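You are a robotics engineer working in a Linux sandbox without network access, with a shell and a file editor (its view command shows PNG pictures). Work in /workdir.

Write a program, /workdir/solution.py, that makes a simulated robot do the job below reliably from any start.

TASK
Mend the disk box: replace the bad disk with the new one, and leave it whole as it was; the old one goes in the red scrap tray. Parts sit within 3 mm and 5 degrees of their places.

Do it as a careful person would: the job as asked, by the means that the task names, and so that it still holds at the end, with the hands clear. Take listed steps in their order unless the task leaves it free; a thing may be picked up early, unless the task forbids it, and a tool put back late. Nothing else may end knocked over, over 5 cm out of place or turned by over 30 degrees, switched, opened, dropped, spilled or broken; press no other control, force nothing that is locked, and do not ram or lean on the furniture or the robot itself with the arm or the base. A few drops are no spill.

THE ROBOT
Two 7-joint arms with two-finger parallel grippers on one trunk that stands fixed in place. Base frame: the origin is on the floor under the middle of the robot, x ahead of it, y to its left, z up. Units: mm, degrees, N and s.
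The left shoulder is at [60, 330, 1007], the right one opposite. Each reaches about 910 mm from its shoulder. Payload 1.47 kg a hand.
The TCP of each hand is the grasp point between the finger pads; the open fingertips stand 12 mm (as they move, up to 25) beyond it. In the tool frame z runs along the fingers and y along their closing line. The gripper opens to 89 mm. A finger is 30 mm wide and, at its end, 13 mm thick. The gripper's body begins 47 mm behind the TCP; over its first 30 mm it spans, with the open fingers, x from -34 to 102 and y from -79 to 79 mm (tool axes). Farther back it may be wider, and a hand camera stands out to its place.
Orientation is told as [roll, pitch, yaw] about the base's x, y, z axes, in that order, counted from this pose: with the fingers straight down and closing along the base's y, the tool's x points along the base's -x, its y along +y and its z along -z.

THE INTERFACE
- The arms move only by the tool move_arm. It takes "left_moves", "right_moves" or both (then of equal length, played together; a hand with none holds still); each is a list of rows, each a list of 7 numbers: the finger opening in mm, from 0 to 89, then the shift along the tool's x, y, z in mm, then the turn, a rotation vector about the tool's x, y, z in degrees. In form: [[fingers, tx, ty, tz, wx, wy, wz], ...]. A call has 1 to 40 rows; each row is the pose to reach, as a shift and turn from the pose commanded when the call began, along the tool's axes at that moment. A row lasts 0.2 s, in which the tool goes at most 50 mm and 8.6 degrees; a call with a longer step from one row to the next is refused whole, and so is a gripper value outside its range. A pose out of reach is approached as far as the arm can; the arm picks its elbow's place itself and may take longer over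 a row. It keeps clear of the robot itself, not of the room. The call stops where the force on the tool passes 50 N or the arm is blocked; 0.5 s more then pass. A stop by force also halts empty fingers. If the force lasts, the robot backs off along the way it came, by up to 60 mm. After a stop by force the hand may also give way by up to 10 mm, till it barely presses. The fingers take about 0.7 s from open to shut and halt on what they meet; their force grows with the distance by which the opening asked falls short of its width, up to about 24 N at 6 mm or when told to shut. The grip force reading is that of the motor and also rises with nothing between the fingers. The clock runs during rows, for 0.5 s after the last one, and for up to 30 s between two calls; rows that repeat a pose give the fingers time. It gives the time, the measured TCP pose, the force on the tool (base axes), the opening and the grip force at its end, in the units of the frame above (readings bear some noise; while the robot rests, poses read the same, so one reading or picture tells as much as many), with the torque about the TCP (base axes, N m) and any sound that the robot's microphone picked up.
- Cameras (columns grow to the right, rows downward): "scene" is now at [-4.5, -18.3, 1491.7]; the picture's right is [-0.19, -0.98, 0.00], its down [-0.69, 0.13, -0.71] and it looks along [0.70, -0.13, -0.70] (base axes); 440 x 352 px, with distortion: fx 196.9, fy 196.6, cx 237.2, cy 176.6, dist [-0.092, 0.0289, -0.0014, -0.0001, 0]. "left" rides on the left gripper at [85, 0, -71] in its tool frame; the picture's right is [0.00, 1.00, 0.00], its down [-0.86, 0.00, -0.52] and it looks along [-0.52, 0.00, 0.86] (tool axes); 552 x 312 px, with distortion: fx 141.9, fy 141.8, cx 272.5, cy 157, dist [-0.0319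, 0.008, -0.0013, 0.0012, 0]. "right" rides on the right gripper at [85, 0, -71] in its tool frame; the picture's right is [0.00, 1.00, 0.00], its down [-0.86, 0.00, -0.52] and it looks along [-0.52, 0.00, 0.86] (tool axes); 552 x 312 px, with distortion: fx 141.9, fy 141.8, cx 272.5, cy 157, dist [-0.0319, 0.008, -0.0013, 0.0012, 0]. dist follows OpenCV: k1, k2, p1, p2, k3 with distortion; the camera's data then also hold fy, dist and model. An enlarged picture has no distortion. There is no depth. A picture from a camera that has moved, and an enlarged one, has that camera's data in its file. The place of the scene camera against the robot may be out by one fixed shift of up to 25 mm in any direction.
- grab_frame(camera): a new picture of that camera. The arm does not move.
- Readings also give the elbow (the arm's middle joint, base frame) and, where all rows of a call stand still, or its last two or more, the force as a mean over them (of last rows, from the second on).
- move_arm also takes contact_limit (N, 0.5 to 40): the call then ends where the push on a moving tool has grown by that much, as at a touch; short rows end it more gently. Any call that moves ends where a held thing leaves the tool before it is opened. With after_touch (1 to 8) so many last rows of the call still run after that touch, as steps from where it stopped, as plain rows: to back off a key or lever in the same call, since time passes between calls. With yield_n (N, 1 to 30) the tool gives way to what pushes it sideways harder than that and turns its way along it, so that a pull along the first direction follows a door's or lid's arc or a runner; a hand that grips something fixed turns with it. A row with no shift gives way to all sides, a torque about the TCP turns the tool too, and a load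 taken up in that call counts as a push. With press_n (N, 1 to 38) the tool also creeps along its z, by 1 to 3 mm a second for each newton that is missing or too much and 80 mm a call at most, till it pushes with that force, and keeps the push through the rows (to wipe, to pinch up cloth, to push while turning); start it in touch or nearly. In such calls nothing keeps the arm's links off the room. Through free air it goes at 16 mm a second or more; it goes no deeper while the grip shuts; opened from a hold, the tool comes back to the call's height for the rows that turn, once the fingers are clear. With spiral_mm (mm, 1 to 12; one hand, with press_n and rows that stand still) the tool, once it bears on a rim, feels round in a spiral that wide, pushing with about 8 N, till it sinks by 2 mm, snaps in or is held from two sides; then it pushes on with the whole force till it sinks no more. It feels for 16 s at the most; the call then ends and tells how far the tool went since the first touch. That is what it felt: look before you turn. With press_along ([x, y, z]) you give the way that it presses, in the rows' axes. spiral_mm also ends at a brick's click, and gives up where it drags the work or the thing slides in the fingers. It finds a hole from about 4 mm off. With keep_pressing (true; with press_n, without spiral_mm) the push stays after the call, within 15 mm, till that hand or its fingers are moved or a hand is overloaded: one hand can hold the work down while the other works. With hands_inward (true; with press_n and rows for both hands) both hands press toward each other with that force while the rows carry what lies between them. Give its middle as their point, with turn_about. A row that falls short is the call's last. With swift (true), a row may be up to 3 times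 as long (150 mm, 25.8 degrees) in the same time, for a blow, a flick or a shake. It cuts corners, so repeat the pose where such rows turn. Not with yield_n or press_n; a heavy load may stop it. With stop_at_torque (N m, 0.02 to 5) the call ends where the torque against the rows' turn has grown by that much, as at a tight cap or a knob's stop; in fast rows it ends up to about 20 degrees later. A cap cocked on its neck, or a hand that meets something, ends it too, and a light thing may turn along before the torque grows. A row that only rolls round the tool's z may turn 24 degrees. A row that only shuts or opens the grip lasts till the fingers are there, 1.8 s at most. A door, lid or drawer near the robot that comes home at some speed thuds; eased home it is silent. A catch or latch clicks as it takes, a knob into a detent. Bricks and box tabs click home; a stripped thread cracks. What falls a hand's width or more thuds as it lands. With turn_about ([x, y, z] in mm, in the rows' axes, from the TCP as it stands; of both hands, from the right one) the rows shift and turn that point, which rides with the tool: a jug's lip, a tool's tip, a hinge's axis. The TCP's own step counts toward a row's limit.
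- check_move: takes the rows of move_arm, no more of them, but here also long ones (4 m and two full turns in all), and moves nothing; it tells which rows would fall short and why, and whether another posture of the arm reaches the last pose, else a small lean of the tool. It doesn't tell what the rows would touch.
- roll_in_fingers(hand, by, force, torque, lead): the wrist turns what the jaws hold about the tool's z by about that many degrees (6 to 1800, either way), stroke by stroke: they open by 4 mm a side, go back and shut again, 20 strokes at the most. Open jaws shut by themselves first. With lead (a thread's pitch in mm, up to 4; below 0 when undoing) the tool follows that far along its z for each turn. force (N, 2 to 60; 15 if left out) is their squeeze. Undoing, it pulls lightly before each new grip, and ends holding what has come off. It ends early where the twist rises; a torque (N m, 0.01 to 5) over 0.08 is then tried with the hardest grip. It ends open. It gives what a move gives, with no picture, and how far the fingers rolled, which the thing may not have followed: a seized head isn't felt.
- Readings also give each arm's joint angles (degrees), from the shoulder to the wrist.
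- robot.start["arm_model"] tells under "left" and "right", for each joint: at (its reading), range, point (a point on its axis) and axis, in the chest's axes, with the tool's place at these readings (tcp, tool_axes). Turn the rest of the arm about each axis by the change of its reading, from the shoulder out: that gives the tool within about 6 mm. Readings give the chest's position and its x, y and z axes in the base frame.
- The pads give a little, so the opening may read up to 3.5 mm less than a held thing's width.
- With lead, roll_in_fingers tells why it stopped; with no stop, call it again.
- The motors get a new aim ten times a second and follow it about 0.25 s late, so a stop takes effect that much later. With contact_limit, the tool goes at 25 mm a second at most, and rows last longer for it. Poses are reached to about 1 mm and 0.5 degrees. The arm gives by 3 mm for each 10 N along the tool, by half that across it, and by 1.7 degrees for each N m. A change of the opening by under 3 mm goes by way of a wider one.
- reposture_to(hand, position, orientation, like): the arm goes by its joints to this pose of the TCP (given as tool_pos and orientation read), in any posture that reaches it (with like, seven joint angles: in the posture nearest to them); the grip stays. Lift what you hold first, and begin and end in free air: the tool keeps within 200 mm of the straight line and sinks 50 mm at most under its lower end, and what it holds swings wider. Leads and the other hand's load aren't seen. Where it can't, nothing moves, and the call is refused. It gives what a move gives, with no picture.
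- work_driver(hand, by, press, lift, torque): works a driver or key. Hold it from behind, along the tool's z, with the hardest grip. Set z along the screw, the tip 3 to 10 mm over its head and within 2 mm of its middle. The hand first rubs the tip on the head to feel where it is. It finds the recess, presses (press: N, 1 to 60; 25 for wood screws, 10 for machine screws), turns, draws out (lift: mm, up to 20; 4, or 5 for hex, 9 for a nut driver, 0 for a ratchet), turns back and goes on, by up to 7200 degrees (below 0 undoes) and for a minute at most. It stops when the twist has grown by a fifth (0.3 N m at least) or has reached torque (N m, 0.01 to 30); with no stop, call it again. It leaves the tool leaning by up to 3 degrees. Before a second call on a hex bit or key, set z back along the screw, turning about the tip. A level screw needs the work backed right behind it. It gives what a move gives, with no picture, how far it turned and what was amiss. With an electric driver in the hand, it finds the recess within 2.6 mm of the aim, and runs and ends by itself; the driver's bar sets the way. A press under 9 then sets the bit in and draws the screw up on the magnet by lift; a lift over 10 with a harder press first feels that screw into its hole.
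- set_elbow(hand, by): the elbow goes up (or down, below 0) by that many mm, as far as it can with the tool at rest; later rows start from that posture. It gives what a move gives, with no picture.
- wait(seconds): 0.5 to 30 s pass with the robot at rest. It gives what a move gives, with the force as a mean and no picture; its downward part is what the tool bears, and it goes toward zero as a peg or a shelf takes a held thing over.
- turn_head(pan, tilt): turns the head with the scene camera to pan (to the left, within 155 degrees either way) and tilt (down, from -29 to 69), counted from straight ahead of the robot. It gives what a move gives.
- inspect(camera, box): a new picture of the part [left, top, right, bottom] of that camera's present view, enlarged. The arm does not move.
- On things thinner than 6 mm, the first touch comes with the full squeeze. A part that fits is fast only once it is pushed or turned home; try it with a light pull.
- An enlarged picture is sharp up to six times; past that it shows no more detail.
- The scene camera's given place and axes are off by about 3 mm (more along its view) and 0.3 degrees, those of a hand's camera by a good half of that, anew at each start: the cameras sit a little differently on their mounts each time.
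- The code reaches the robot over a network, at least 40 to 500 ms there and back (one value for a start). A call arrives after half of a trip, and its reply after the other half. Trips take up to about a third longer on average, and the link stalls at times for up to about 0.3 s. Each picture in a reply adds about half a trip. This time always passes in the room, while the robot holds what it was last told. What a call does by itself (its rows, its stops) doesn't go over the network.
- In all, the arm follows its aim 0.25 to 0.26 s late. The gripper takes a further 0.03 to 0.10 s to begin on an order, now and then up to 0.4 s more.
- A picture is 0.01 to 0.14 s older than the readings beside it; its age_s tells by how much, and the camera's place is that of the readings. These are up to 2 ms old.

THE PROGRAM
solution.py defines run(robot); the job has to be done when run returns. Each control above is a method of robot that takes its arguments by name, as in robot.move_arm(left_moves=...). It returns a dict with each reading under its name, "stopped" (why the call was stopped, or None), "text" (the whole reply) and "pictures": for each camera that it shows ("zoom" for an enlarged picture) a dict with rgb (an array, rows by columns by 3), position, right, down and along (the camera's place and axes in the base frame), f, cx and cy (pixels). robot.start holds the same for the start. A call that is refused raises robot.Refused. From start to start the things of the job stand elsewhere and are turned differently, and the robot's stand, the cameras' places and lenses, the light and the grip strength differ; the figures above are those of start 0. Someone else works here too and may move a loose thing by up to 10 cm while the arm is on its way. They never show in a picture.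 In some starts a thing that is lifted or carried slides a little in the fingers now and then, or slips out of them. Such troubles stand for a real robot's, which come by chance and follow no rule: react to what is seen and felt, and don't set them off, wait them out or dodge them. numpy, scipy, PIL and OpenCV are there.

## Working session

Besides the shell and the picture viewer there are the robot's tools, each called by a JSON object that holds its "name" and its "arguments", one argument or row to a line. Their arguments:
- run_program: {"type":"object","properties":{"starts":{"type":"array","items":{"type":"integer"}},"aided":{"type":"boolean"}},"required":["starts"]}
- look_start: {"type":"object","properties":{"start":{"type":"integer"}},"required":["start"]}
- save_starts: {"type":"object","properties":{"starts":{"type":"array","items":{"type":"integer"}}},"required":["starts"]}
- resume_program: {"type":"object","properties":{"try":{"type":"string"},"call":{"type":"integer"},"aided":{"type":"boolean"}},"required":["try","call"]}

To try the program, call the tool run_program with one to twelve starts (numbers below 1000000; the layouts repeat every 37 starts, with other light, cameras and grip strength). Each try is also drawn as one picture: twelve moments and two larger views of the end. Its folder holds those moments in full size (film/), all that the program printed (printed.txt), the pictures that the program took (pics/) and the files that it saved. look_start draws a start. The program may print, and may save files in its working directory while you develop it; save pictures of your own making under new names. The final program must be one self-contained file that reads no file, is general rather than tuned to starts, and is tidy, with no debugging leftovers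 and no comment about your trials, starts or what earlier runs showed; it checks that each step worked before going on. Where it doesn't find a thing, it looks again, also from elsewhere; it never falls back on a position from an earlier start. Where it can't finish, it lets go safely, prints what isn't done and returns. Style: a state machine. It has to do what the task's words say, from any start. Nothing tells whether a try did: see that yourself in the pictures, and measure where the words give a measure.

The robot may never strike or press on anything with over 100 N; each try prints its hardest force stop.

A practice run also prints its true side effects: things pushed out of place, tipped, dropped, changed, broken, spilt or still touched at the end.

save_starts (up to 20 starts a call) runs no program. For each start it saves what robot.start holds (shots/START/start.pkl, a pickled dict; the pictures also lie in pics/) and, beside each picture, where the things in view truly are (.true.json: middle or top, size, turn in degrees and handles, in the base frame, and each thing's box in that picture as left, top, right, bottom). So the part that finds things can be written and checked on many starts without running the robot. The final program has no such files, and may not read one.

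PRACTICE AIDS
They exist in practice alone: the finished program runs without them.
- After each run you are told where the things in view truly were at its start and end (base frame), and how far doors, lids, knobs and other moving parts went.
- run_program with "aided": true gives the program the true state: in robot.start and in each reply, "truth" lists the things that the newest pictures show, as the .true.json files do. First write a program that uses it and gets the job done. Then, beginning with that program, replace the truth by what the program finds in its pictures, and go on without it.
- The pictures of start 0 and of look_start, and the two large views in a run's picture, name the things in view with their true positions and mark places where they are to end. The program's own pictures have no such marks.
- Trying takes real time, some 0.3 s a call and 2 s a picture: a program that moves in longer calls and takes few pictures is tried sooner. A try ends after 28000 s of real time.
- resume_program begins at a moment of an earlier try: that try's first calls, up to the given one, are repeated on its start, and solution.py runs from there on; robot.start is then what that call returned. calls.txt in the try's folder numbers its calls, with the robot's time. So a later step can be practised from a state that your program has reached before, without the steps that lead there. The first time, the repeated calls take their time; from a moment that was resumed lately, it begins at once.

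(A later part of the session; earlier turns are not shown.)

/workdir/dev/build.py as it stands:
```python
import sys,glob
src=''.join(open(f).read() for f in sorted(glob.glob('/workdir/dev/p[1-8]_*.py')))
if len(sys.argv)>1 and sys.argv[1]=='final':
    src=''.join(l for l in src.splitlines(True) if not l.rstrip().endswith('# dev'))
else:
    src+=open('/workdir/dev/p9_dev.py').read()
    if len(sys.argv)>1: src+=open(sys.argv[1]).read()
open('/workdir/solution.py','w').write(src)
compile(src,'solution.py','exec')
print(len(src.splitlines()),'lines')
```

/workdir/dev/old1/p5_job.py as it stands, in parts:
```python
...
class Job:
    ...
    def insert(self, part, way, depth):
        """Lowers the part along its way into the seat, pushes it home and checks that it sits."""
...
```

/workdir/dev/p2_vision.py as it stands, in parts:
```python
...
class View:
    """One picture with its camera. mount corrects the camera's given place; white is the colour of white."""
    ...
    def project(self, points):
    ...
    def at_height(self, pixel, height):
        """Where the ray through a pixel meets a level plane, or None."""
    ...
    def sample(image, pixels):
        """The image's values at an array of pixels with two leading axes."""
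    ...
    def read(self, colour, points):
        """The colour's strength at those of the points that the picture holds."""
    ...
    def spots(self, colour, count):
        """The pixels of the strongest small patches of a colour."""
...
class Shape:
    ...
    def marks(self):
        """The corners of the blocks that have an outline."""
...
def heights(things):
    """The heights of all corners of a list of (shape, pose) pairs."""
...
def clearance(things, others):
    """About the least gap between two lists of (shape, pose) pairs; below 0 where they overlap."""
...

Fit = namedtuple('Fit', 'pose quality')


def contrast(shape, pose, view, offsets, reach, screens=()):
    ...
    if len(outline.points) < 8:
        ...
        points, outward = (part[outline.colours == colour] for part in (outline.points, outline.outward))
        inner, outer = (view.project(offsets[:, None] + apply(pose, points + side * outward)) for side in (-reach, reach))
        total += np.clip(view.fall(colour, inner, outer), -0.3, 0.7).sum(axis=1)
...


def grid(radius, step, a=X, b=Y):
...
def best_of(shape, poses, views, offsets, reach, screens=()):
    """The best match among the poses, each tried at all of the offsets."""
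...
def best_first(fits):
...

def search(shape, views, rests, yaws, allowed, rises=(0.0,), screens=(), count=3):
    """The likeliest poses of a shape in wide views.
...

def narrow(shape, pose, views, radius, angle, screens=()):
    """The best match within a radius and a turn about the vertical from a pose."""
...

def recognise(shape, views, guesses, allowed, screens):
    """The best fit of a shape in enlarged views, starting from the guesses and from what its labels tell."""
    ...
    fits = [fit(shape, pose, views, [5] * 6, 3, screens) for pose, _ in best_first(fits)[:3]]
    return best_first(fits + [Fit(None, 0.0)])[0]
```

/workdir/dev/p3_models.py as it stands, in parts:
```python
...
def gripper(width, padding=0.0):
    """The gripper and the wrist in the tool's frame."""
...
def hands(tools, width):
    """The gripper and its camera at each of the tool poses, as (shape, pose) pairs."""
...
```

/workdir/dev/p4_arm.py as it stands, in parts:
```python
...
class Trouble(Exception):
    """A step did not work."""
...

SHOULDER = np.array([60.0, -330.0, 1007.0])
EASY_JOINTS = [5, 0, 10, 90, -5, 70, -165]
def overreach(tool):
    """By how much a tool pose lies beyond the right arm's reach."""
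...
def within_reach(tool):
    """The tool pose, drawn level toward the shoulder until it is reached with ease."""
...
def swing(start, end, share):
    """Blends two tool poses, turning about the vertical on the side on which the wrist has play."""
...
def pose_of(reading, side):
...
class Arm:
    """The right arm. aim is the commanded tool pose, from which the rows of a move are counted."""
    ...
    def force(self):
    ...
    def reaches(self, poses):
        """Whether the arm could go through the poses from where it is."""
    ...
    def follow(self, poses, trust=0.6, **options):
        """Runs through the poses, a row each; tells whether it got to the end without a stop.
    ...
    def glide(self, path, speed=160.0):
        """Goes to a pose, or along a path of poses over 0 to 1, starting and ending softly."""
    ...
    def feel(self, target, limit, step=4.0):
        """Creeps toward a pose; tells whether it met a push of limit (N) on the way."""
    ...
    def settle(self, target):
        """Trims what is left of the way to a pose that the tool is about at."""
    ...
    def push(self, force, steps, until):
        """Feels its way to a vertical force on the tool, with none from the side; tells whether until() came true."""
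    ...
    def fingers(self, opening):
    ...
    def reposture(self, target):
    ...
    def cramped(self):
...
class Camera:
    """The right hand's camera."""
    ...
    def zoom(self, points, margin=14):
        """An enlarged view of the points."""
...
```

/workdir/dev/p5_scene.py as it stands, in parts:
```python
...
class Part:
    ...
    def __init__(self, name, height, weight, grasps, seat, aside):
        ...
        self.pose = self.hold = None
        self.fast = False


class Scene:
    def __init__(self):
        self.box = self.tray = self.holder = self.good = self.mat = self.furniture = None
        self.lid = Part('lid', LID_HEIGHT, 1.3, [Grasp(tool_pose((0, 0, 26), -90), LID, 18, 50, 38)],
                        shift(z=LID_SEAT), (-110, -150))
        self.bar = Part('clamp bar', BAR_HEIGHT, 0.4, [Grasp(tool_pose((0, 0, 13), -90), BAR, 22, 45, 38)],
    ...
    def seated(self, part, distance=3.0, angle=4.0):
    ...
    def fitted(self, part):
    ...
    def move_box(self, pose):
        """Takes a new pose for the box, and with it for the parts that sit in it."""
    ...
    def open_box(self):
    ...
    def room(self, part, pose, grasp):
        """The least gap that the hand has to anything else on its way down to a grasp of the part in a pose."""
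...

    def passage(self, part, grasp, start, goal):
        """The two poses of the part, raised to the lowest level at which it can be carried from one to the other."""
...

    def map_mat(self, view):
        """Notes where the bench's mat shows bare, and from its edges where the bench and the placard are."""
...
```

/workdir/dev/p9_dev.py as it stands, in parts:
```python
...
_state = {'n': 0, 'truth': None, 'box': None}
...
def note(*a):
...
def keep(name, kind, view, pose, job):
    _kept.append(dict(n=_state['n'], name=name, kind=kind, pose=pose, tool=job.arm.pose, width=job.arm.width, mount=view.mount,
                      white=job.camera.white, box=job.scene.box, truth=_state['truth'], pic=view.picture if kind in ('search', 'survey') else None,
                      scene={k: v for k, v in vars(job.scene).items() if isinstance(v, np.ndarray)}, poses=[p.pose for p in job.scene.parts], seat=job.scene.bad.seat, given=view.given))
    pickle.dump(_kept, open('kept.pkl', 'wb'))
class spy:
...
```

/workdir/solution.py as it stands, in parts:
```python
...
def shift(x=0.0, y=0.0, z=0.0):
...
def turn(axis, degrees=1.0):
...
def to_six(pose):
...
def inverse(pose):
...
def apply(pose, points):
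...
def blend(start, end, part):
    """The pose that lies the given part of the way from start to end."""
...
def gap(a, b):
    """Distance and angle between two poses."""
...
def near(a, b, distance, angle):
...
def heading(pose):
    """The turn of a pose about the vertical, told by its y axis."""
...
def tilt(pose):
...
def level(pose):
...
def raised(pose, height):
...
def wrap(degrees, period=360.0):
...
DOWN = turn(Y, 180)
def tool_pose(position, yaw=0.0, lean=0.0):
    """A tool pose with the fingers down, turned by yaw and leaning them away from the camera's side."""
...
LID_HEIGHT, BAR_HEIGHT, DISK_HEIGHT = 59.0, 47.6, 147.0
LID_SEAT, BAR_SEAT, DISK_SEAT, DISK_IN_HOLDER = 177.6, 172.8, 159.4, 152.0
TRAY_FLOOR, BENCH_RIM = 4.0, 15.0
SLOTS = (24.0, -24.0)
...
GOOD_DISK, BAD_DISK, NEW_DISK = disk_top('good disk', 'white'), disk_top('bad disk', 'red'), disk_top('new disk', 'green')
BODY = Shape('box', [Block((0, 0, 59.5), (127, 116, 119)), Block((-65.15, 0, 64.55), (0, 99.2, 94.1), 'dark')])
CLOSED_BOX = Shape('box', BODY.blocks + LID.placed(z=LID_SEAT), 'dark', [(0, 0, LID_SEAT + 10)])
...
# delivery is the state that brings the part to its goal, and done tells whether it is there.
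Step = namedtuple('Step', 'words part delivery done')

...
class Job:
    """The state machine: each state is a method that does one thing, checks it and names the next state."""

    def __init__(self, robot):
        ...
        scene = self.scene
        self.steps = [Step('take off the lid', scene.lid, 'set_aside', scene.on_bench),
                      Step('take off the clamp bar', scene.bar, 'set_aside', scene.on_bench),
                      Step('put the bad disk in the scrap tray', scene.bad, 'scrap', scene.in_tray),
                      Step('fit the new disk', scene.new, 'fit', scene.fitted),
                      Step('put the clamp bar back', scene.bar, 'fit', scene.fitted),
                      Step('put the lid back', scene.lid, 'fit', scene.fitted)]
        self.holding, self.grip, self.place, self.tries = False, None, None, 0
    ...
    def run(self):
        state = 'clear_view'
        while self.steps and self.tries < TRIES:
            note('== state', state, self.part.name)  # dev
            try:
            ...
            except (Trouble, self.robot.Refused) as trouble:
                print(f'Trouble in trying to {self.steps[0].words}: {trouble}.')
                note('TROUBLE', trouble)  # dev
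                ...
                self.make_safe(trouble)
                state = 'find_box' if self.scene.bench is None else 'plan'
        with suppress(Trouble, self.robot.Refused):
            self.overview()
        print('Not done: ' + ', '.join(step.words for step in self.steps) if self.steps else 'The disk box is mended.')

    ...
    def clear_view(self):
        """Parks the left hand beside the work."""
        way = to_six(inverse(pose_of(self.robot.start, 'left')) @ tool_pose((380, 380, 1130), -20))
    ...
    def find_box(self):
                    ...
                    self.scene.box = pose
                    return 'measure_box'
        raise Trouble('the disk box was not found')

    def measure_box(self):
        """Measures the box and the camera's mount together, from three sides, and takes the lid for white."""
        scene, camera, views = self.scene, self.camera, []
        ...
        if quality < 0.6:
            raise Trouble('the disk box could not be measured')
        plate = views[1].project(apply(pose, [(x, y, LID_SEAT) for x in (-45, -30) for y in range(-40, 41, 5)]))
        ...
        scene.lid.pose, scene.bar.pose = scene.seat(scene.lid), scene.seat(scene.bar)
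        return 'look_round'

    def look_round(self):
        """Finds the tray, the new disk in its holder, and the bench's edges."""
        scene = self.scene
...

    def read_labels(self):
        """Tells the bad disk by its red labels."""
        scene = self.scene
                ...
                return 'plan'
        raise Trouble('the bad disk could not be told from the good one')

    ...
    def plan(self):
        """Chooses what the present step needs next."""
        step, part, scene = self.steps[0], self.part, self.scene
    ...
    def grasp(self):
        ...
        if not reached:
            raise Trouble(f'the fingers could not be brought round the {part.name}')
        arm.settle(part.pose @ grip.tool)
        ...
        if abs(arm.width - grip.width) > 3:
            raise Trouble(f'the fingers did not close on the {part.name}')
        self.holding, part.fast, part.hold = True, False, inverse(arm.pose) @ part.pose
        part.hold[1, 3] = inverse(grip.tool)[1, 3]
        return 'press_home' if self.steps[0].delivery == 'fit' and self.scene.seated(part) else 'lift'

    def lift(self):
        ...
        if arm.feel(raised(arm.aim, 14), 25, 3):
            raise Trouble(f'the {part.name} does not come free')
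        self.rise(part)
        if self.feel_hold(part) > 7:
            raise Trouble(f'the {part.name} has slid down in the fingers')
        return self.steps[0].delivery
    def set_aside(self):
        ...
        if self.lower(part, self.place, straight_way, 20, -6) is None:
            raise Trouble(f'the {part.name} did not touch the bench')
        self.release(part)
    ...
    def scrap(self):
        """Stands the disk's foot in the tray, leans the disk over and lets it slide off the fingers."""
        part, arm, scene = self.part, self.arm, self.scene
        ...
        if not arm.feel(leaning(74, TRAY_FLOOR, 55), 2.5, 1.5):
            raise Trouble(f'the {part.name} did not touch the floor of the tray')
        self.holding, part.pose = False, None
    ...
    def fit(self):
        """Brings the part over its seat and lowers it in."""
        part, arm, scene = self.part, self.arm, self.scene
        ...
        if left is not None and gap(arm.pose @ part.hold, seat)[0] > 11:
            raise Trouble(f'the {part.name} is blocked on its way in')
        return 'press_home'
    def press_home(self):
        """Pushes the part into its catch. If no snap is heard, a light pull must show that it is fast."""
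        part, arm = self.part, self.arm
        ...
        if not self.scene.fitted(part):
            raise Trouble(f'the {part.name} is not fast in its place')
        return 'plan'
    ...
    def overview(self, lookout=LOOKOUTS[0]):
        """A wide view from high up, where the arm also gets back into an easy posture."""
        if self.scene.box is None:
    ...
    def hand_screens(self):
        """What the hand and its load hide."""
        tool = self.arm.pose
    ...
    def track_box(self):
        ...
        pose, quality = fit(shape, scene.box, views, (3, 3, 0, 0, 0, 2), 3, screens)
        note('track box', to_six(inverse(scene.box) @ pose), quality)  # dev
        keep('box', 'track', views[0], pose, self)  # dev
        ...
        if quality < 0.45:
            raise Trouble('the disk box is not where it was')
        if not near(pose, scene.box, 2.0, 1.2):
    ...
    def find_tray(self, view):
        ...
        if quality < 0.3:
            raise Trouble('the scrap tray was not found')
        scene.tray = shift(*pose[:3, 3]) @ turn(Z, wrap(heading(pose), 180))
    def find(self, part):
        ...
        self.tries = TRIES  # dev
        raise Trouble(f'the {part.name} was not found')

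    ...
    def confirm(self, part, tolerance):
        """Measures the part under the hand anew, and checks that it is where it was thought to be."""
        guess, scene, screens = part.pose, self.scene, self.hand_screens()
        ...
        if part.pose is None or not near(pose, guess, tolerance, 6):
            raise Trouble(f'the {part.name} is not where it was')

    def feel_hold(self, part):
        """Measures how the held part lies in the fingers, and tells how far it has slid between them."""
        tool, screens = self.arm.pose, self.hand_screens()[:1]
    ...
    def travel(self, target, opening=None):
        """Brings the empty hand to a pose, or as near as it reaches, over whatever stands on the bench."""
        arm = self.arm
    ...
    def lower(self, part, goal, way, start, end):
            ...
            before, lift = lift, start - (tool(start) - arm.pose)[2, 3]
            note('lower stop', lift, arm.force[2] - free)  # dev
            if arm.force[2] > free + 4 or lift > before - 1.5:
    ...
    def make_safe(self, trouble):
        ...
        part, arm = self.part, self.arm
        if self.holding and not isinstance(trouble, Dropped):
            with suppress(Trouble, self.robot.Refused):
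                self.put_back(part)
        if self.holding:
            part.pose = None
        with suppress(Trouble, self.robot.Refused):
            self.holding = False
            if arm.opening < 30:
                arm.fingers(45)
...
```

```bash
cd /workdir/dev; cat > p6_job.py <<'EOF'
# ---------------------------------------------------------------- the job

# delivery is the state that brings the part to its goal, and done tells whether it is there.
Step = namedtuple('Step', 'words part delivery done')

FIRST_LOOKOUTS = [tool_pose((540, -240, 1150), 0, 15), tool_pose((480, -420, 1150), -20, 15),
                  tool_pose((520, -60, 1150), -30, 15)]
# These are in the box's frame.
LOOKOUTS = [tool_pose((-140, -40, 410), 0, 15), tool_pose((-50, -250, 380), 0, 15), tool_pose((-110, 130, 380), 0, 15)]
OVER_BOX = [tool_pose((-10, 0, 235), 0, 10), tool_pose((-10, 0, 235), -90)]
WORK_SPACE = [(-190, -200, 0), (-190, 200, 0), (130, -200, 150), (130, 200, 150)]
TRIES = 9


class Job:
    """The state machine: each state is a method that does one thing, checks it and names the next state."""

    def __init__(self, robot):
        self.robot, self.arm, self.scene = robot, Arm(robot), Scene()
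        self.camera = Camera(robot, self.arm)
        scene = self.scene
        self.steps = [Step('take off the lid', scene.lid, 'set_aside', scene.on_bench),
                      Step('take off the clamp bar', scene.bar, 'set_aside', scene.on_bench),
                      Step('put the bad disk in the scrap tray', scene.bad, 'scrap', scene.in_tray),
                      Step('fit the new disk', scene.new, 'fit', scene.fitted),
                      Step('put the clamp bar back', scene.bar, 'fit', scene.fitted),
                      Step('put the lid back', scene.lid, 'fit', scene.fitted)]
        # The present move: how the part is held, where it goes, by which state, and how high its foot passes.
        self.grip = self.goal = self.delivery = self.level = None
        self.holding, self.tries = False, 0

    @property
    def part(self):
        return self.steps[0].part

    def run(self):
        state = 'clear_view'
        while self.steps and self.tries < TRIES:
            note('== state', state, self.part.name)  # dev
            try:
                state = getattr(self, state)()
            except (Trouble, self.robot.Refused) as trouble:
                print(f'Trouble in trying to {self.steps[0].words}: {trouble}.')
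                note('TROUBLE', trouble)  # dev
                self.tries += 3 if isinstance(trouble, Stuck) else 1
                self.make_safe(trouble)
                state = 'find_box' if self.scene.furniture is None else 'plan'
        if self.scene.box is not None:
            with suppress(Trouble, self.robot.Refused):
                self.overview()
        if self.steps:
            print('Not done: ' + ', '.join(step.words for step in self.steps) + '.')
        else:
            print('The disk box is mended.')

    # ------------------------------------------------------------ states that look

    def clear_view(self):
        """Parks the left hand beside the work."""
        way = to_six(inverse(pose_of(self.robot.start, 'left')) @ tool_pose((380, 380, 1130), -20))
        count = int(max(np.linalg.norm(way[:3]) / 35, np.linalg.norm(way[3:]) / 6)) + 1
        self.robot.move_arm(left_moves=[[89.0, *(way * (row + 1) / count).tolist()] for row in range(count)])
        return 'find_box'

    def find_box(self):
        for lookout in FIRST_LOOKOUTS:
            self.arm.reposture(lookout)
            views = [self.camera.wide()]
            found = search(CLOSED_BOX, views, shift(z=750), range(-40, 41, 10), range(-90, 91, 15),
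                           lambda point: 350 < point[0] < 950 and -750 < point[1] < 300)
            for guess, _ in found[:3]:
                pose, quality = fit(CLOSED_BOX, guess, views, (10, 10, 20, 0, 0, 5), 8)
                if quality > 0.5:
                    self.scene.box = pose
                    return 'measure_box'
        raise Stuck('the disk box was not found')

    def measure_box(self):
        """Measures the box and the camera's mount together, from three sides, and takes the lid for white."""
        scene, camera, views = self.scene, self.camera, []
        pose = scene.box
        for station in (tool_pose((-110, 0, 290), 0, 25), tool_pose((-20, 0, 280), -10), tool_pose((-10, 0, 250), -90)):
            self.arm.glide(within_reach(scene.box @ station))
            views.append(camera.zoom(apply(pose, CLOSED_BOX.corners())))
            if len(views) == 1:
                pose = narrow(CLOSED_BOX, pose, views, 8, 3).pose
                pose = fit(CLOSED_BOX, pose, views, (10, 10, 20, 0, 0, 5), 4).pose
        for reach in (4, 2):
            pose, quality = fit(CLOSED_BOX, pose, views, (5, 5, 5, 0, 0, 2), reach, mount_freedom=[2] * 3 + [0.2] * 3)
        note('box', to_six(pose), quality, 'mount', to_six(views[0].mount))  # dev
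        if quality < 0.6:
            raise Trouble('the disk box could not be measured')
        plate = views[1].project(apply(pose, [(x, y, LID_SEAT) for x in (-45, -30) for y in range(-40, 41, 5)]))
        white = np.median(View.sample(views[1].rgb, plate[None])[0], axis=0) * camera.white
        scene.box, camera.mount, camera.white = pose, views[0].mount, white / white.mean()
        scene.lid.pose, scene.bar.pose = scene.seat(scene.lid), scene.seat(scene.bar)
        return 'look_round'

    def look_round(self):
        """Finds the tray, the new disk in its holder, and the bench's edges."""
        scene = self.scene
        view = self.overview()
        self.find_tray(view)
        self.find(scene.new)
        scene.holder = raised(level(scene.new.pose), -DISK_IN_HOLDER)
        scene.map_mat(view)
        return 'plan'

    def read_labels(self):
        """Tells the bad disk by its red labels."""
        scene = self.scene
        seats = [shift(0, slot, DISK_SEAT) for slot in SLOTS]
        labels = np.concatenate([key + grid(6, 2) for key in GOOD_DISK.keys])
        for station in OVER_BOX:
            self.travel(scene.box @ station)
            self.track_box(2)
            view = self.camera.zoom(apply(scene.box, OPEN_BOX.corners()))
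            red = [np.mean(view.read('red', apply(scene.box @ seat, labels)) > 0.4) for seat in seats]
            note('red', red)  # dev
            if max(red) > 0.3 and min(red) < 0.1:
                scene.good = seats[np.argmin(red)]
                scene.bad.seat = scene.new.seat = seats[np.argmax(red)]
                scene.bad.pose = scene.seat(scene.bad)
                return 'plan'
        raise Stuck('the bad disk could not be told from the good one')

    def locate(self):
        """Looks for a part that is not where it was, after a look at whether the box itself has moved."""
        scene = self.scene
        self.overview()
        with suppress(Trouble):
            if self.track_box(8):
                self.travel(scene.box @ raised(OVER_BOX[0], 45))
                self.track_box(0)
        self.find(self.part)
        return 'plan'

    def check(self):
        self.confirm(8)
        return 'plan'

    # ------------------------------------------------------------ states that choose

    def plan(self):
        """Chooses what the present step needs next."""
        step, part, scene = self.steps[0], self.part, self.scene
        if part.seat is None:
            return 'read_labels'
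        if part.pose is None:
            return 'locate'
        if step.done(part):
            self.steps.pop(0)
            self.tries = 0
            return 'plan'
        self.grip, self.delivery, self.goal = part.usual, step.delivery, scene.seat(part)
        if step.delivery == 'set_aside':
            self.goal = self.free_places(LOOKOUTS[0], 1)[0]
        if step.delivery == 'scrap':
            self.find_tray(self.overview())
            self.goal = scene.tray @ shift(55, 0, TRAY_FLOOR + DISK_HEIGHT) @ turn(Z, -90)
        note('room', scene.room(part, part.pose, part.usual), 'goal', to_six(inverse(scene.box) @ self.goal))  # dev
        if part.whole is part.shape or gap(part.pose, scene.box)[1] < 6:
            handy = tilt(part.pose) < 35 and scene.room(part, part.pose, part.usual) > -3
        else:
            handy = self.workable(part.usual, self.goal)
        return 'grasp' if handy else 'plan_rescue'

    def plan_rescue(self):
        """Chooses a grasp by which a part that lies askew can be stood up on the mat."""
        part, scene = self.part, self.scene
        places = self.free_places(LOOKOUTS[1], 40)[::4]
        grasps = [grasp for grasp in part.grasps if scene.takes(part, part.pose, grasp)]
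        grasps.sort(key=lambda grasp: -min(tilt(part.pose @ grasp.tool), tilt(grasp.tool)) // 15)
        note('rescue', len(places), len(grasps))  # dev
        for self.grip, self.goal in product(grasps, places):
            if self.workable(self.grip, self.goal):
                note('grip', to_six(self.grip.tool @ DOWN), 'goal', to_six(inverse(scene.box) @ self.goal))  # dev
                self.delivery = 'set_aside'
                return 'grasp'
        part.pose = None
        raise Stuck(f'the {part.name} lies where the fingers cannot take it')

    def free_places(self, lookout, count):
        self.scene.map_mat(self.overview(lookout))
        places = list(islice(self.scene.free_places(self.part), count))
        if not places:
            raise Stuck(f'there is no room on the mat for the {self.part.name}')
        return places

    def workable(self, grasp, goal):
        """Whether the part can be taken by a grasp and brought to a goal."""
        part, scene = self.part, self.scene
        if not (scene.takes(part, part.pose, grasp) and scene.takes(part, goal, grasp)):
            return False
        foot = scene.passage(part, grasp, part.pose, goal)
        way = [pose @ grasp.tool for pose in (part.pose, part.over(part.pose, foot), part.over(goal, foot), goal)]
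        return max(map(overreach, way)) < -3 and self.arm.reaches(way)

    # ------------------------------------------------------------ states that move a part

    def grasp(self):
        part, grip, arm = self.part, self.grip, self.arm
        self.travel(part.pose @ grip.tool @ shift(z=-grip.depth - 7), grip.opening)
        self.confirm(8)
        tool = part.pose @ grip.tool
        arm.glide(tool @ shift(z=-grip.depth))
        arm.feel(tool, 5)
        reached = gap(arm.pose, tool)[0] < 3.5
        self.confirm(4)
        if not reached:
            raise Trouble(f'the fingers could not be brought round the {part.name}')
        arm.settle(part.pose @ grip.tool)
        arm.fingers(0)
        if abs(arm.width - grip.width) > 3:
            raise Trouble(f'the fingers did not close on the {part.name}')
        self.holding, part.fast, part.hold = True, False, inverse(arm.pose) @ part.pose
        part.hold[1, 3] = inverse(grip.tool)[1, 3]
        return 'press_home' if self.delivery == 'fit' and self.scene.seated(part) else 'lift'

    def lift(self):
        """Draws the part out of whatever holds it, up to where it has a free way to its goal."""
        part, arm = self.part, self.arm
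        if arm.feel(raised(arm.aim, 14), 25, 3):
            raise Trouble(f'the {part.name} does not come free')
        self.rise(self.goal)
        if self.feel_hold() > 7:
            raise Trouble(f'the {part.name} has slid down in the fingers')
        return self.delivery

    def set_aside(self):
        part = self.part
        for pose in (part.over(self.goal, self.level), raised(self.goal, 20)):
            self.carry(pose)
            self.feel_hold()
        if self.lower(self.goal, 20, -8) is None:
            raise Trouble(f'the {part.name} did not touch the bench')
        self.release()
        part.pose = self.goal
        return 'check'

    def scrap(self):
        """Stands the disk's foot in the tray, leans the disk over and lets it slide off the fingers."""
        part, arm, scene = self.part, self.arm, self.scene
        foot = shift(z=-DISK_HEIGHT)

        def leaning(x, z, lean):
            return scene.tray @ shift(x, 0, z) @ turn(Z, -90) @ turn(X, lean) @ inverse(part.hold @ foot)

        start, end = arm.aim @ part.hold @ foot, part.over(self.goal, self.level) @ foot
        arm.glide(lambda share: blend(start, end, share) @ turn(X, 50 * share) @ inverse(part.hold @ foot))
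        self.find_tray(self.camera.wide())
        arm.glide(leaning(72, 66, 55))
        self.feel_hold()
        arm.glide(leaning(74, TRAY_FLOOR + 20, 55), 60)
        if not arm.feel(leaning(74, TRAY_FLOOR, 55), 2.5, 1.5):
            raise Trouble(f'the {part.name} did not touch the floor of the tray')
        self.holding, part.pose = False, None
        for opening in (35, 55, 72, 89):
            arm.fingers(opening)
        arm.glide(shift(*30 * (arm.aim @ part.hold)[:3, 2]) @ arm.aim, 40)
        arm.glide(raised(arm.aim, 140))
        self.find_tray(self.overview())
        lying = scene.tray @ shift(-DISK_HEIGHT / 2, 0, TRAY_FLOOR + 10) @ turn(Z, -90) @ turn(X, 90)
        part.pose = self.survey(part, lying)
        return 'plan'

    def fit(self):
        """Brings the part over its seat and lowers it in."""
        part, arm = self.part, self.arm
        if self.track_box(2):
            self.rise(self.scene.seat(part))
        seat = self.scene.seat(part)
        depth = (part.over(seat, self.level) - seat)[2, 3]
        self.carry(self.lifted(seat, depth))
        self.feel_hold()
        left = self.lower(seat, depth, 11)
        self.feel_hold()
        if left is not None and gap(arm.pose @ part.hold, seat)[0] > 11:
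            raise Trouble(f'the {part.name} is blocked on its way in')
        return 'press_home'

    def press_home(self):
        """Pushes the part into its catch. If no snap is heard, a light pull must show that it is fast."""
        part, arm = self.part, self.arm
        seat = self.scene.seat(part)
        arm.heard = ''
        left = (arm.pose @ part.hold)[2, 3] - seat[2, 3]
        arm.settle(raised(seat, left) @ inverse(part.hold))
        arm.feel(raised(seat, -3) @ inverse(part.hold), 8, 1.2)
        arm.push(32, 20, lambda: arm.force[2] > (8 if 'snap' in arm.heard else 26))
        part.fast = 'snap' in arm.heard
        note('pushed', part.name, to_six(inverse(seat) @ arm.pose @ part.hold), arm.heard)  # dev
        if not part.fast:
            loose = arm.pose[2, 3] + 2.5
            arm.push(-part.weight - 6, 30, lambda: arm.force[2] < -part.weight - 1.8 or arm.pose[2, 3] > loose)
            part.fast = arm.pose[2, 3] < loose and 'pop' not in arm.heard
            note('pulled', part.fast)  # dev
        arm.push(0, 10, lambda: np.linalg.norm(arm.force) < 6)
        self.release()
        part.pose = seat
        self.confirm(8)
        if not self.scene.fitted(part):
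            raise Trouble(f'the {part.name} is not fast in its place')
        return 'plan'

    # ------------------------------------------------------------ looking

    def overview(self, lookout=LOOKOUTS[0]):
        """A wide view from high up, where the arm also gets back into an easy posture."""
        self.travel(self.scene.box @ lookout, 89)
        if self.arm.cramped():
            self.arm.reposture(self.arm.aim)
        return self.camera.wide()

    def hand_screens(self):
        """What the hand and its load hide."""
        tool = self.arm.pose
        load = [(self.part.shape, tool @ self.part.hold)] if self.holding else []
        return [(gripper(self.arm.width, 2), tool)] + load

    def track_box(self, tolerance):
        """Checks where the box stands; tells whether it has moved by more than the tolerance."""
        scene, camera = self.scene, self.camera
        resting = [part for part in scene.parts if part.pose is not None and not (self.holding and part is self.part)]
        screens = self.hand_screens() + [(part.shape, part.pose) for part in resting]
        shapes = [scene.open_box()] + ([CLOSED_BOX] if scene.lid.pose is None else [])
        for afar, shape in product((False, True), shapes):
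            pose = narrow(shape, scene.box, [camera.wide()], 120, 15, screens).pose if afar else scene.box
            views = [camera.zoom(apply(pose, shape.corners()))]
            pose = narrow(shape, pose, views, 8, 3, screens).pose if afar else pose
            pose, quality = fit(shape, pose, views, (3, 3, 0, 0, 0, 2), 3, screens)
            note('track box', afar, to_six(inverse(scene.box) @ pose), quality)  # dev
            if quality > 0.45:
                moved = not near(pose, scene.box, tolerance, 0.6 * tolerance)
                if moved:
                    scene.move_box(pose)
                return moved
        raise Trouble('the disk box is not where it was')

    def find_tray(self, view):
        scene = self.scene
        measure = partial(fit, TRAY, views=[view], freedom=(10, 10, 0, 0, 0, 5), reach=8,
                          screens=self.hand_screens() + [(BODY, scene.box)])
        pose, quality = NO_FIT if scene.tray is None else measure(scene.tray)
        if quality < 0.35:
            for guess, _ in search(TRAY, [view], scene.box, range(-90, 90, 15), [0], scene.near_box)[:1]:
                pose, quality = measure(guess)
        if quality < 0.3:
            raise Trouble('the scrap tray was not found')
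        note('tray', to_six(inverse(scene.box) @ pose), quality)  # dev
        scene.tray = shift(*pose[:3, 3]) @ turn(Z, wrap(heading(pose), 180))

    def find(self, part):
        """Searches the bench for a part, and takes a close look at what may be it."""
        for guess in self.sightings(part):
            part.pose = self.survey(part, guess)
            if part.pose is not None:
                return
        raise Stuck(f'the {part.name} was not found')

    def sightings(self, part):
        """Where a part seems to be, upright or else told by its labels, as seen from one lookout after another."""
        scene, wide, enlarged = self.scene, [], []
        rises = [0, DISK_IN_HOLDER - DISK_HEIGHT]
        if part.seat is not None:
            rises += [part.seat[2, 3] - part.height + lift for lift in (0, 20, 40)]
        for lookout in LOOKOUTS:
            wide.insert(0, self.overview(lookout))
            enlarged.append(self.camera.zoom(apply(scene.box, WORK_SPACE)))
            keep(part.name, 'search', wide[0], None, self)  # dev
            keep(part.name, 'bench', enlarged[-1], None, self)  # dev
            found = search(part.shape, wide, raised(scene.box, part.height), range(-90, 90, 15), rises, scene.near_box)
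            note('search', part.name, [(to_six(inverse(scene.box) @ p), q) for p, q in found[:1]])  # dev
            yield from (pose for pose, quality in found[:1] if quality > 0.3)
            pose, quality = recognise(part.whole, enlarged, [], scene.could_rest, scene.things(part))
            note('recognise', None if pose is None else to_six(inverse(scene.box) @ pose), quality)  # dev
            if quality > 0.4:
                yield pose

    def survey(self, part, guess):
        """The pose of a part that is about at guess, from close looks from its two sides, or None."""
        scene, screens = self.scene, self.scene.things(part)
        for _ in range(2):
            corners, views = apply(guess, part.whole.corners()), []
            height = max(corners[:, 2].max() + 90, heights(screens).max() + 70)
            for side in (-70, 70):
                self.travel(tool_pose((*corners[:, :2].mean(axis=0) + (35, side), height), 0, 15), 89)
                views.append(self.camera.zoom(corners, 22))
                keep(part.name, 'survey', views[-1], guess, self)  # dev
            guesses = [guess, narrow(part.whole, guess, views, 15, 10, screens).pose]
            pose, quality = recognise(part.whole, views, guesses, scene.could_rest, screens)
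            note('survey', part.name, to_six(inverse(scene.box) @ pose), quality)  # dev
            if quality < 0.5:
                return None
            if near(pose, guess, 25, 15):
                break
            guess = pose
        return fit(part.shape, pose, views, (2, 2, 3, 1, 1, 1), 2, screens).pose if tilt(pose) < 6 else pose

    def confirm(self, tolerance):
        """Measures the part under the hand anew, and checks that it is where it was thought to be."""
        part, shape, scene, screens = self.part, self.grip.shape, self.scene, self.hand_screens()
        guess = part.pose
        views = [self.camera.zoom(apply(guess, shape.marks()), 22)]
        pose = narrow(shape, guess, views, 9, 6, screens).pose
        pose, quality = fit(shape, pose, views, (5, 5, 3, 2, 2, 4), 3, screens)
        flat = fit(shape, level(raised(pose, (guess - pose)[2, 3])), views, (5, 5, 0, 0, 0, 4), 3, screens)
        note('measure', part.name, to_six(inverse(scene.box) @ pose), quality, to_six(inverse(scene.box) @ flat.pose), flat.quality)  # dev
        keep(part.name, 'measure', views[0], pose, self)  # dev
        if tilt(pose) < 2 and flat.quality > quality - 0.12:
            pose, quality = flat
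        part.pose = pose if quality > 0.5 else None
        if scene.seated(part, 2.5, 2.5):
            part.pose = scene.seat(part)
        if part.pose is None or not near(pose, guess, tolerance, 6):
            raise Trouble(f'the {part.name} is not where it was')

    def feel_hold(self):
        """Measures how the held part lies in the fingers, and tells how far it has slid between them."""
        part, shape, tool, screens = self.part, self.grip.shape, self.arm.pose, self.hand_screens()[:1]
        views = [self.camera.zoom(apply(tool @ part.hold, shape.marks()), 22)]
        best = fit(shape, tool @ part.hold, views, (1, 0.3, 1, 0.3, 0.7, 0.3), 1.5, screens, tool)
        first = best.quality  # dev
        for drop in (4, 10, 16):
            slid = fit(shape, raised(tool @ part.hold, -drop), views, (4, 0.3, 4, 0.3, 4, 0.3), 5, screens, tool)
            best = slid if slid.quality > best.quality + 0.03 else best
        note('hold', part.name, to_six(inverse(tool) @ best.pose @ self.grip.tool), best.quality, first)  # dev
        keep(part.name, 'hold', views[0], best.pose, self)  # dev
        if best.quality > 0.45:
            part.hold = inverse(tool) @ best.pose
        return np.linalg.norm((part.hold @ self.grip.tool)[:3, 3])

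    # ------------------------------------------------------------ handling

    def travel(self, target, opening=None):
        """Brings the empty hand to a pose, or as near as it reaches, over whatever stands on the bench."""
        arm, scene = self.arm, self.scene
        hang = max(tool[2, 3] - heights(hands([tool], 40)).min() for tool in (arm.aim, target))
        height = max(heights(scene.things()).max() + 18, scene.box[2, 3] + 207) + hang
        far = np.linalg.norm((target - arm.aim)[:2, 3]) > 30 or gap(arm.aim, target)[1] > 15
        if far and arm.aim[2, 3] < height - 8:
            arm.glide(within_reach(raised(arm.aim, height - arm.aim[2, 3])))
        arm.opening = float(opening or arm.opening)
        if far and target[2, 3] < height - 8:
            arm.glide(within_reach(raised(target, height - target[2, 3])), 220)
        arm.glide(within_reach(target), 220)

    def lifted(self, pose, lift):
        """The part's pose at a lift over another. A far lid leans toward the robot as it rises, to stay in reach."""
        part = self.part
        far = part is self.scene.lid and overreach(raised(pose @ self.grip.tool, 66)) > -25
        lean = 6 * np.clip((lift - 12) / 45, 0, 1) if far else 0
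        foot = apply(pose, (0, 0, -part.height))
        return shift(*foot + lift * Z) @ turn(Y, -lean) @ shift(*-foot) @ pose

    def rise(self, goal):
        """Takes the held part straight up to where it has a free way to a goal."""
        part, arm = self.part, self.arm
        start = arm.aim @ part.hold
        self.level = self.scene.passage(part, self.grip, level(start) if tilt(start) < 7 else start, goal)
        lift = (part.over(start, self.level) - start)[2, 3]
        note('level', self.level - self.scene.box[2, 3], lift)  # dev
        arm.glide(lambda share: self.lifted(start, lift * share) @ inverse(part.hold), 90)

    def carry(self, pose):
        self.arm.glide(pose @ inverse(self.part.hold))

    def lower(self, goal, start, end):
        """Lowers the held part toward a goal, from one lift to another; gives the lift at which it bears, or None."""
        arm = self.arm

        def tool(lift):
            return self.lifted(goal, lift) @ inverse(self.part.hold)

        arm.glide(tool(start))
        arm.settle(tool(start))
        free, lift, step = arm.force[2], start, min(3.0, (start - end) / 20)
        while lift > end + 1:
            if arm.follow([tool(lift) for lift in np.arange(lift - step, end, -step)] + [tool(end)], contact_limit=4):
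                break
            before, lift = lift, start - (tool(start) - arm.pose)[2, 3]
            note('lower stop', lift, arm.force[2] - free)  # dev
            if arm.force[2] > free + 4 or lift > before - 1.5:
                return lift
        return None

    def release(self):
        arm = self.arm
        arm.fingers(max(self.grip.opening, arm.opening))
        self.holding = False
        arm.glide(within_reach(arm.aim @ shift(z=-self.grip.depth - 7)), 80)

    def put_back(self):
        part = self.part
        if np.linalg.norm((self.arm.aim @ part.hold - part.pose)[:2, 3]) > 15:
            self.rise(part.pose)
            self.carry(self.lifted(part.pose, (part.over(part.pose, self.level) - part.pose)[2, 3]))
        self.feel_hold()
        self.lower(part.pose, max((self.arm.aim @ part.hold - part.pose)[2, 3], 0), -8)

    def make_safe(self, trouble):
        """Puts a held part back where it came from, lets go, and takes the hand up and clear."""
        arm, scene = self.arm, self.scene
        if self.holding:
            if not isinstance(trouble, Dropped):
                with suppress(Trouble, self.robot.Refused):
                    self.put_back()
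            self.holding, self.part.pose = False, None
        if self.grip is not None and arm.aim[2, 3] < scene.box[2, 3] + 320:
            with suppress(Trouble, self.robot.Refused):
                self.release()
            with suppress(Trouble, self.robot.Refused):
                arm.glide(within_reach(raised(arm.aim, max(scene.box[2, 3] + 320 - arm.aim[2, 3], 0))), 100)


def run(robot):
    robot = spy(robot)  # dev
    job = _state['job'] = Job(robot)  # dev
    return job.run()  # dev
    Job(robot).run()
EOF
python3 - <<'EOF'
def sub(f,a,b):
    s=open(f).read(); assert s.count(a)==1,(f,a,s.count(a)); open(f,'w').write(s.replace(a,b))
sub('p4_arm.py','''SHOULDER =''','''class Stuck(Trouble):
    """A trouble that is not likely to pass with another try."""


SHOULDER =''')
sub('p5_scene.py','''        self.fast = False


class Scene''','''        self.fast = False

    def over(self, pose, foot):
        """A pose of the part, raised if need be so that its lowest corner is at the height foot."""
        return raised(pose, max(foot - heights([(self.shape, pose)]).min(), 0))


class Scene''')
s=open('p5_scene.py').read()
a=s.index('    def passage('); b=s.index('    def map_mat')
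s=s[:a]+'''    def takes(self, part, pose, grasp):
        """Whether there is reach and room for a grasp of the part in a pose."""
        tool = pose @ grasp.tool
        return tilt(tool) > 90 and overreach(tool) < -6 and self.room(part, pose, grasp) > 2

    def passage(self, part, grasp, start, goal):
        """The least height of its foot at which the part can be carried from over one pose to over another."""
        things, margin = self.things(part) + self.furniture, 10 if part is self.lid else 16
        for foot in self.box[2, 3] + np.arange(20, 270, 2):
            ends = [part.over(pose, foot) @ grasp.tool for pose in (start, goal)]
            tools = [swing(*ends, share) for share in np.linspace(0, 1, 14)]
            if (clearance([(part.shape, tool @ inverse(grasp.tool)) for tool in tools], things) > margin
                    and clearance(hands(tools, grasp.width), things) > 5):
                break
        return foot

'''+s[b:]
open('p5_scene.py','w').write(s)
s=open('p2_vision.py').read()
a=s.index('def search('); b=s.index('def narrow(')
s=s[:a]+'''def search(shape, views, rest, yaws, rises, allowed):
    """The likeliest poses of an upright shape in wide views; it lies as high as rest, or higher by one of rises."""
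    view, found = views[0], []
    spread = grid(shape.spread, 4 + shape.spread / 10)
    for pixel, key in product(view.spots(shape.key_colour, 30), apply(rest, shape.keys)):
        points = [view.at_height(pixel, key[2] + rise) for rise in rises]
        points = [point for point in points if point is not None and allowed(point)]
        if points:
            point = points[len(points) // 2]
            poses = [shift(*point) @ turn(Z, yaw) @ shift(*-key) @ rest for yaw in yaws]
            found.append(best_of(shape, poses, views, np.concatenate([other - point + spread for other in points]), 4))
    return best_first(narrow(shape, pose, views, 8, 8) for pose, _ in best_first(found)[:5])


'''+s[b:]
s=s.replace("Fit = namedtuple('Fit', 'pose quality')\n","Fit = namedtuple('Fit', 'pose quality')\nNO_FIT = Fit(None, 0.0)\n").replace("fits + [Fit(None, 0.0)]","fits + [NO_FIT]")
open('p2_vision.py','w').write(s)
sub('p9_dev.py',"kind in ('search', 'survey')","kind in ('search', 'survey', 'bench') or (job.grip is not None and job.grip is not job.part.usual)")
sub('p9_dev.py',"seat=job.scene.bad.seat,","seat=job.scene.bad.seat, grip=None if job.grip is None else job.grip.tool,")
EOF
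python3 build.py; python3 -m pyflakes ../solution.py 2>&1 | head; awk 'length>120 && !/# dev/ {print FILENAME": "FNR}' p[1-6]*.py
```

```text
1433 lines
python3.13: No module named pyflakes
p2_vision.py: 227
```

```bash
cd /workdir/dev; python3 - <<'EOF'
def sub(f,a,b):
    s=open(f).read(); assert s.count(a)==1,(f,a,s.count(a)); open(f,'w').write(s.replace(a,b))
sub('p6_job.py','''        if part.whole is part.shape or gap(part.pose, scene.box)[1] < 6:
''','''        square = tilt(part.pose) < 6 and abs(heading(part.pose) - heading(scene.box)) < 12
        if square or part in (scene.lid, scene.bar):
''')
sub('p6_job.py','''        if self.holding:
            if not isinstance(trouble, Dropped):
                with suppress(Trouble, self.robot.Refused):
                    self.put_back()
            self.holding, self.part.pose = False, None
''','''        if self.holding and not isinstance(trouble, Dropped):
            for set_down in (self.put_back, lambda: arm.feel(raised(arm.aim, -250), 4)):
                with suppress(Trouble, self.robot.Refused):
                    set_down()
                    break
        if self.holding:
            self.holding, self.part.pose = False, None
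''')
sub('p6_job.py','"""Puts a held part back where it came from, lets go, and takes the hand up and clear."""','"""Puts a held part back where it came from, or else down where it is, and takes the hand up and clear."""')
sub('p2_vision.py','''        inner, outer = (view.project(offsets[:, None] + apply(pose, points + side * outward)) for side in (-reach, reach))''','''        inner, outer = (view.project(offsets[:, None] + apply(pose, points + way * outward)) for way in (-reach, reach))''')
EOF
python3 build.py; awk 'length>120 && !/# dev/ {print FILENAME": "FNR}' p[1-6]*.py
cat > sum.py <<'EOF'
import sys,glob,re
for d in sorted(glob.glob('/workdir/runs/%s_start*'%sys.argv[1]),key=lambda d:int(d.split('start')[1])):
    L=open(d+'/log.txt').read().splitlines()
    last={}; ev=[]; state=''; t=0
    for i,l in enumerate(L):
        m=re.match(r'\s+TRUE (.*?) \[(.*)\] yaw (\S+) tilt (\S+)',l)
        if m: last[m[1]]=([float(x) for x in m[2].split(',')],float(m[3]),float(m[4]))
        m=re.match(r' *\d+ t(\d+)',l)
        if m: t=max(t,int(m[1]))
        if '== state' in l: state=l.split('state ')[1]
        if 'left the tool' in l or 'FORCED' in l:
            ev.append('SLIP %s call %s tcp %s -> %s'%(state,l.split()[0],re.search(r'\[.*?\]',l)[0],' ; '.join(x.strip()[5:] for x in L[i+1:i+4] if 'TRUE' in x and 'leaflet' not in x)))
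        elif 'TROUBLE' in l and 'slipped' not in l: ev.append(state+':'+l[11:])
        if 'hardest' in l and 'stopped' in l: ev.append('FORCE '+l[:20]+l[l.index('stops'):][:45])
        if 'pushed' in l and 'snap' not in l: ev.append('NOSNAP '+l.strip())
        if 'REFUSED' in l or '    grip ' in l: ev.append(l.strip()[:150])
    pr=open(d+'/printed.txt').read().strip().splitlines()
    if 'disk box' in last:
        b=last['disk box'][0]
        rel=lambda n:' '.join('%g'%x for x in [round(last[n][0][k]-(b[k] if k<2 else 0)) for k in range(3)]+[last[n][1],last[n][2]]) if n in last else None
        print(d.split('/')[-1],'%ds'%t,'box',b[:2],'lid',rel('disk box lid'),'| new',rel('new disk'),'| bad',rel('bad disk'),'| tray',rel('red scrap tray')[:-10], '|', pr[-1][:50] if pr else '')
    else: print(d.split('/')[-1],'%ds'%t,pr[-1][:70] if pr else '')
    for e in ev: print('      ',e)
EOF
```

```text
1436 lines
```

{"name": "run_program", "arguments": {
  "starts": [112,113,114],
  "aided": true
}}

```text
start 112: the program ran to its end; ended at 374 s after 200 calls; force stops 0; side effects: none; picture: runs/020_start112/film.png
truly, at the start (base frame, mm): new disk middle [775.0, -365.0, 818.0], turned -90.0 degrees; disk box lid middle [725.0, -230.0, 897.0], turned -90.0 degrees; scrap tray top [715.0, -72.0, 744.0], turned -90.0 degrees; green lead middle [675.0, 58.0, 743.0]; yellow lead middle [675.0, 150.0, 743.0]
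truly, at the end (base frame, mm): new disk middle [725.0, -254.0, 826.0], turned -90.0 degrees; disk box lid middle [725.0, -230.0, 897.0], turned -90.0 degrees; bad disk middle [713.0, -71.0, 754.0], turned 6.0 degrees; scrap tray top [715.0, -72.0, 744.0], turned -90.0 degrees; disk box middle [725.0, -230.0, 806.0], turned -90.0 degrees
The disk box is mended.

start 113: the program ran to its end; ended at 371 s after 192 calls; force stops 0; side effects: none; picture: runs/020_start113/film.png
truly, at the start (base frame, mm): new disk middle [725.0, -365.0, 818.0], turned -90.0 degrees; disk box lid middle [675.0, -230.0, 897.0], turned -90.0 degrees; scrap tray top [665.0, -72.0, 744.0], turned -90.0 degrees; disk box middle [675.0, -230.0, 806.0], turned -90.0 degrees
truly, at the end (base frame, mm): new disk middle [675.0, -254.0, 826.0], turned -90.0 degrees; disk box lid middle [675.0, -230.0, 897.0], turned -90.0 degrees; bad disk middle [663.0, -71.0, 754.0], turned 7.0 degrees; scrap tray top [665.0, -72.0, 744.0], turned -90.0 degrees; disk box middle [675.0, -230.0, 806.0], turned -90.0 degrees
The disk box is mended.

start 114: the program ran to its end; ended at 352 s after 194 calls; force stops 0; side effects: none; picture: runs/020_start114/film.png
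truly, at the start (base frame, mm): new disk middle [725.0, -315.0, 818.0], turned -90.0 degrees; disk box lid middle [675.0, -180.0, 897.0], turned -90.0 degrees; scrap tray top [665.0, -22.0, 744.0], turned -90.0 degrees; disk box middle [675.0, -180.0, 806.0], turned -90.0 degrees; green lead middle [625.0, 108.0, 743.0]; yellow lead middle [625.0, 200.0, 743.0]
truly, at the end (base frame, mm): new disk middle [675.0, -204.0, 826.0], turned -90.0 degrees; disk box lid middle [675.0, -180.0, 897.0], turned -90.0 degrees; bad disk middle [664.0, -21.0, 754.0], turned 8.0 degrees; scrap tray top [665.0, -22.0, 744.0], turned -90.0 degrees; disk box middle [675.0, -180.0, 806.0], turned -90.0 degrees
The disk box is mended.
```

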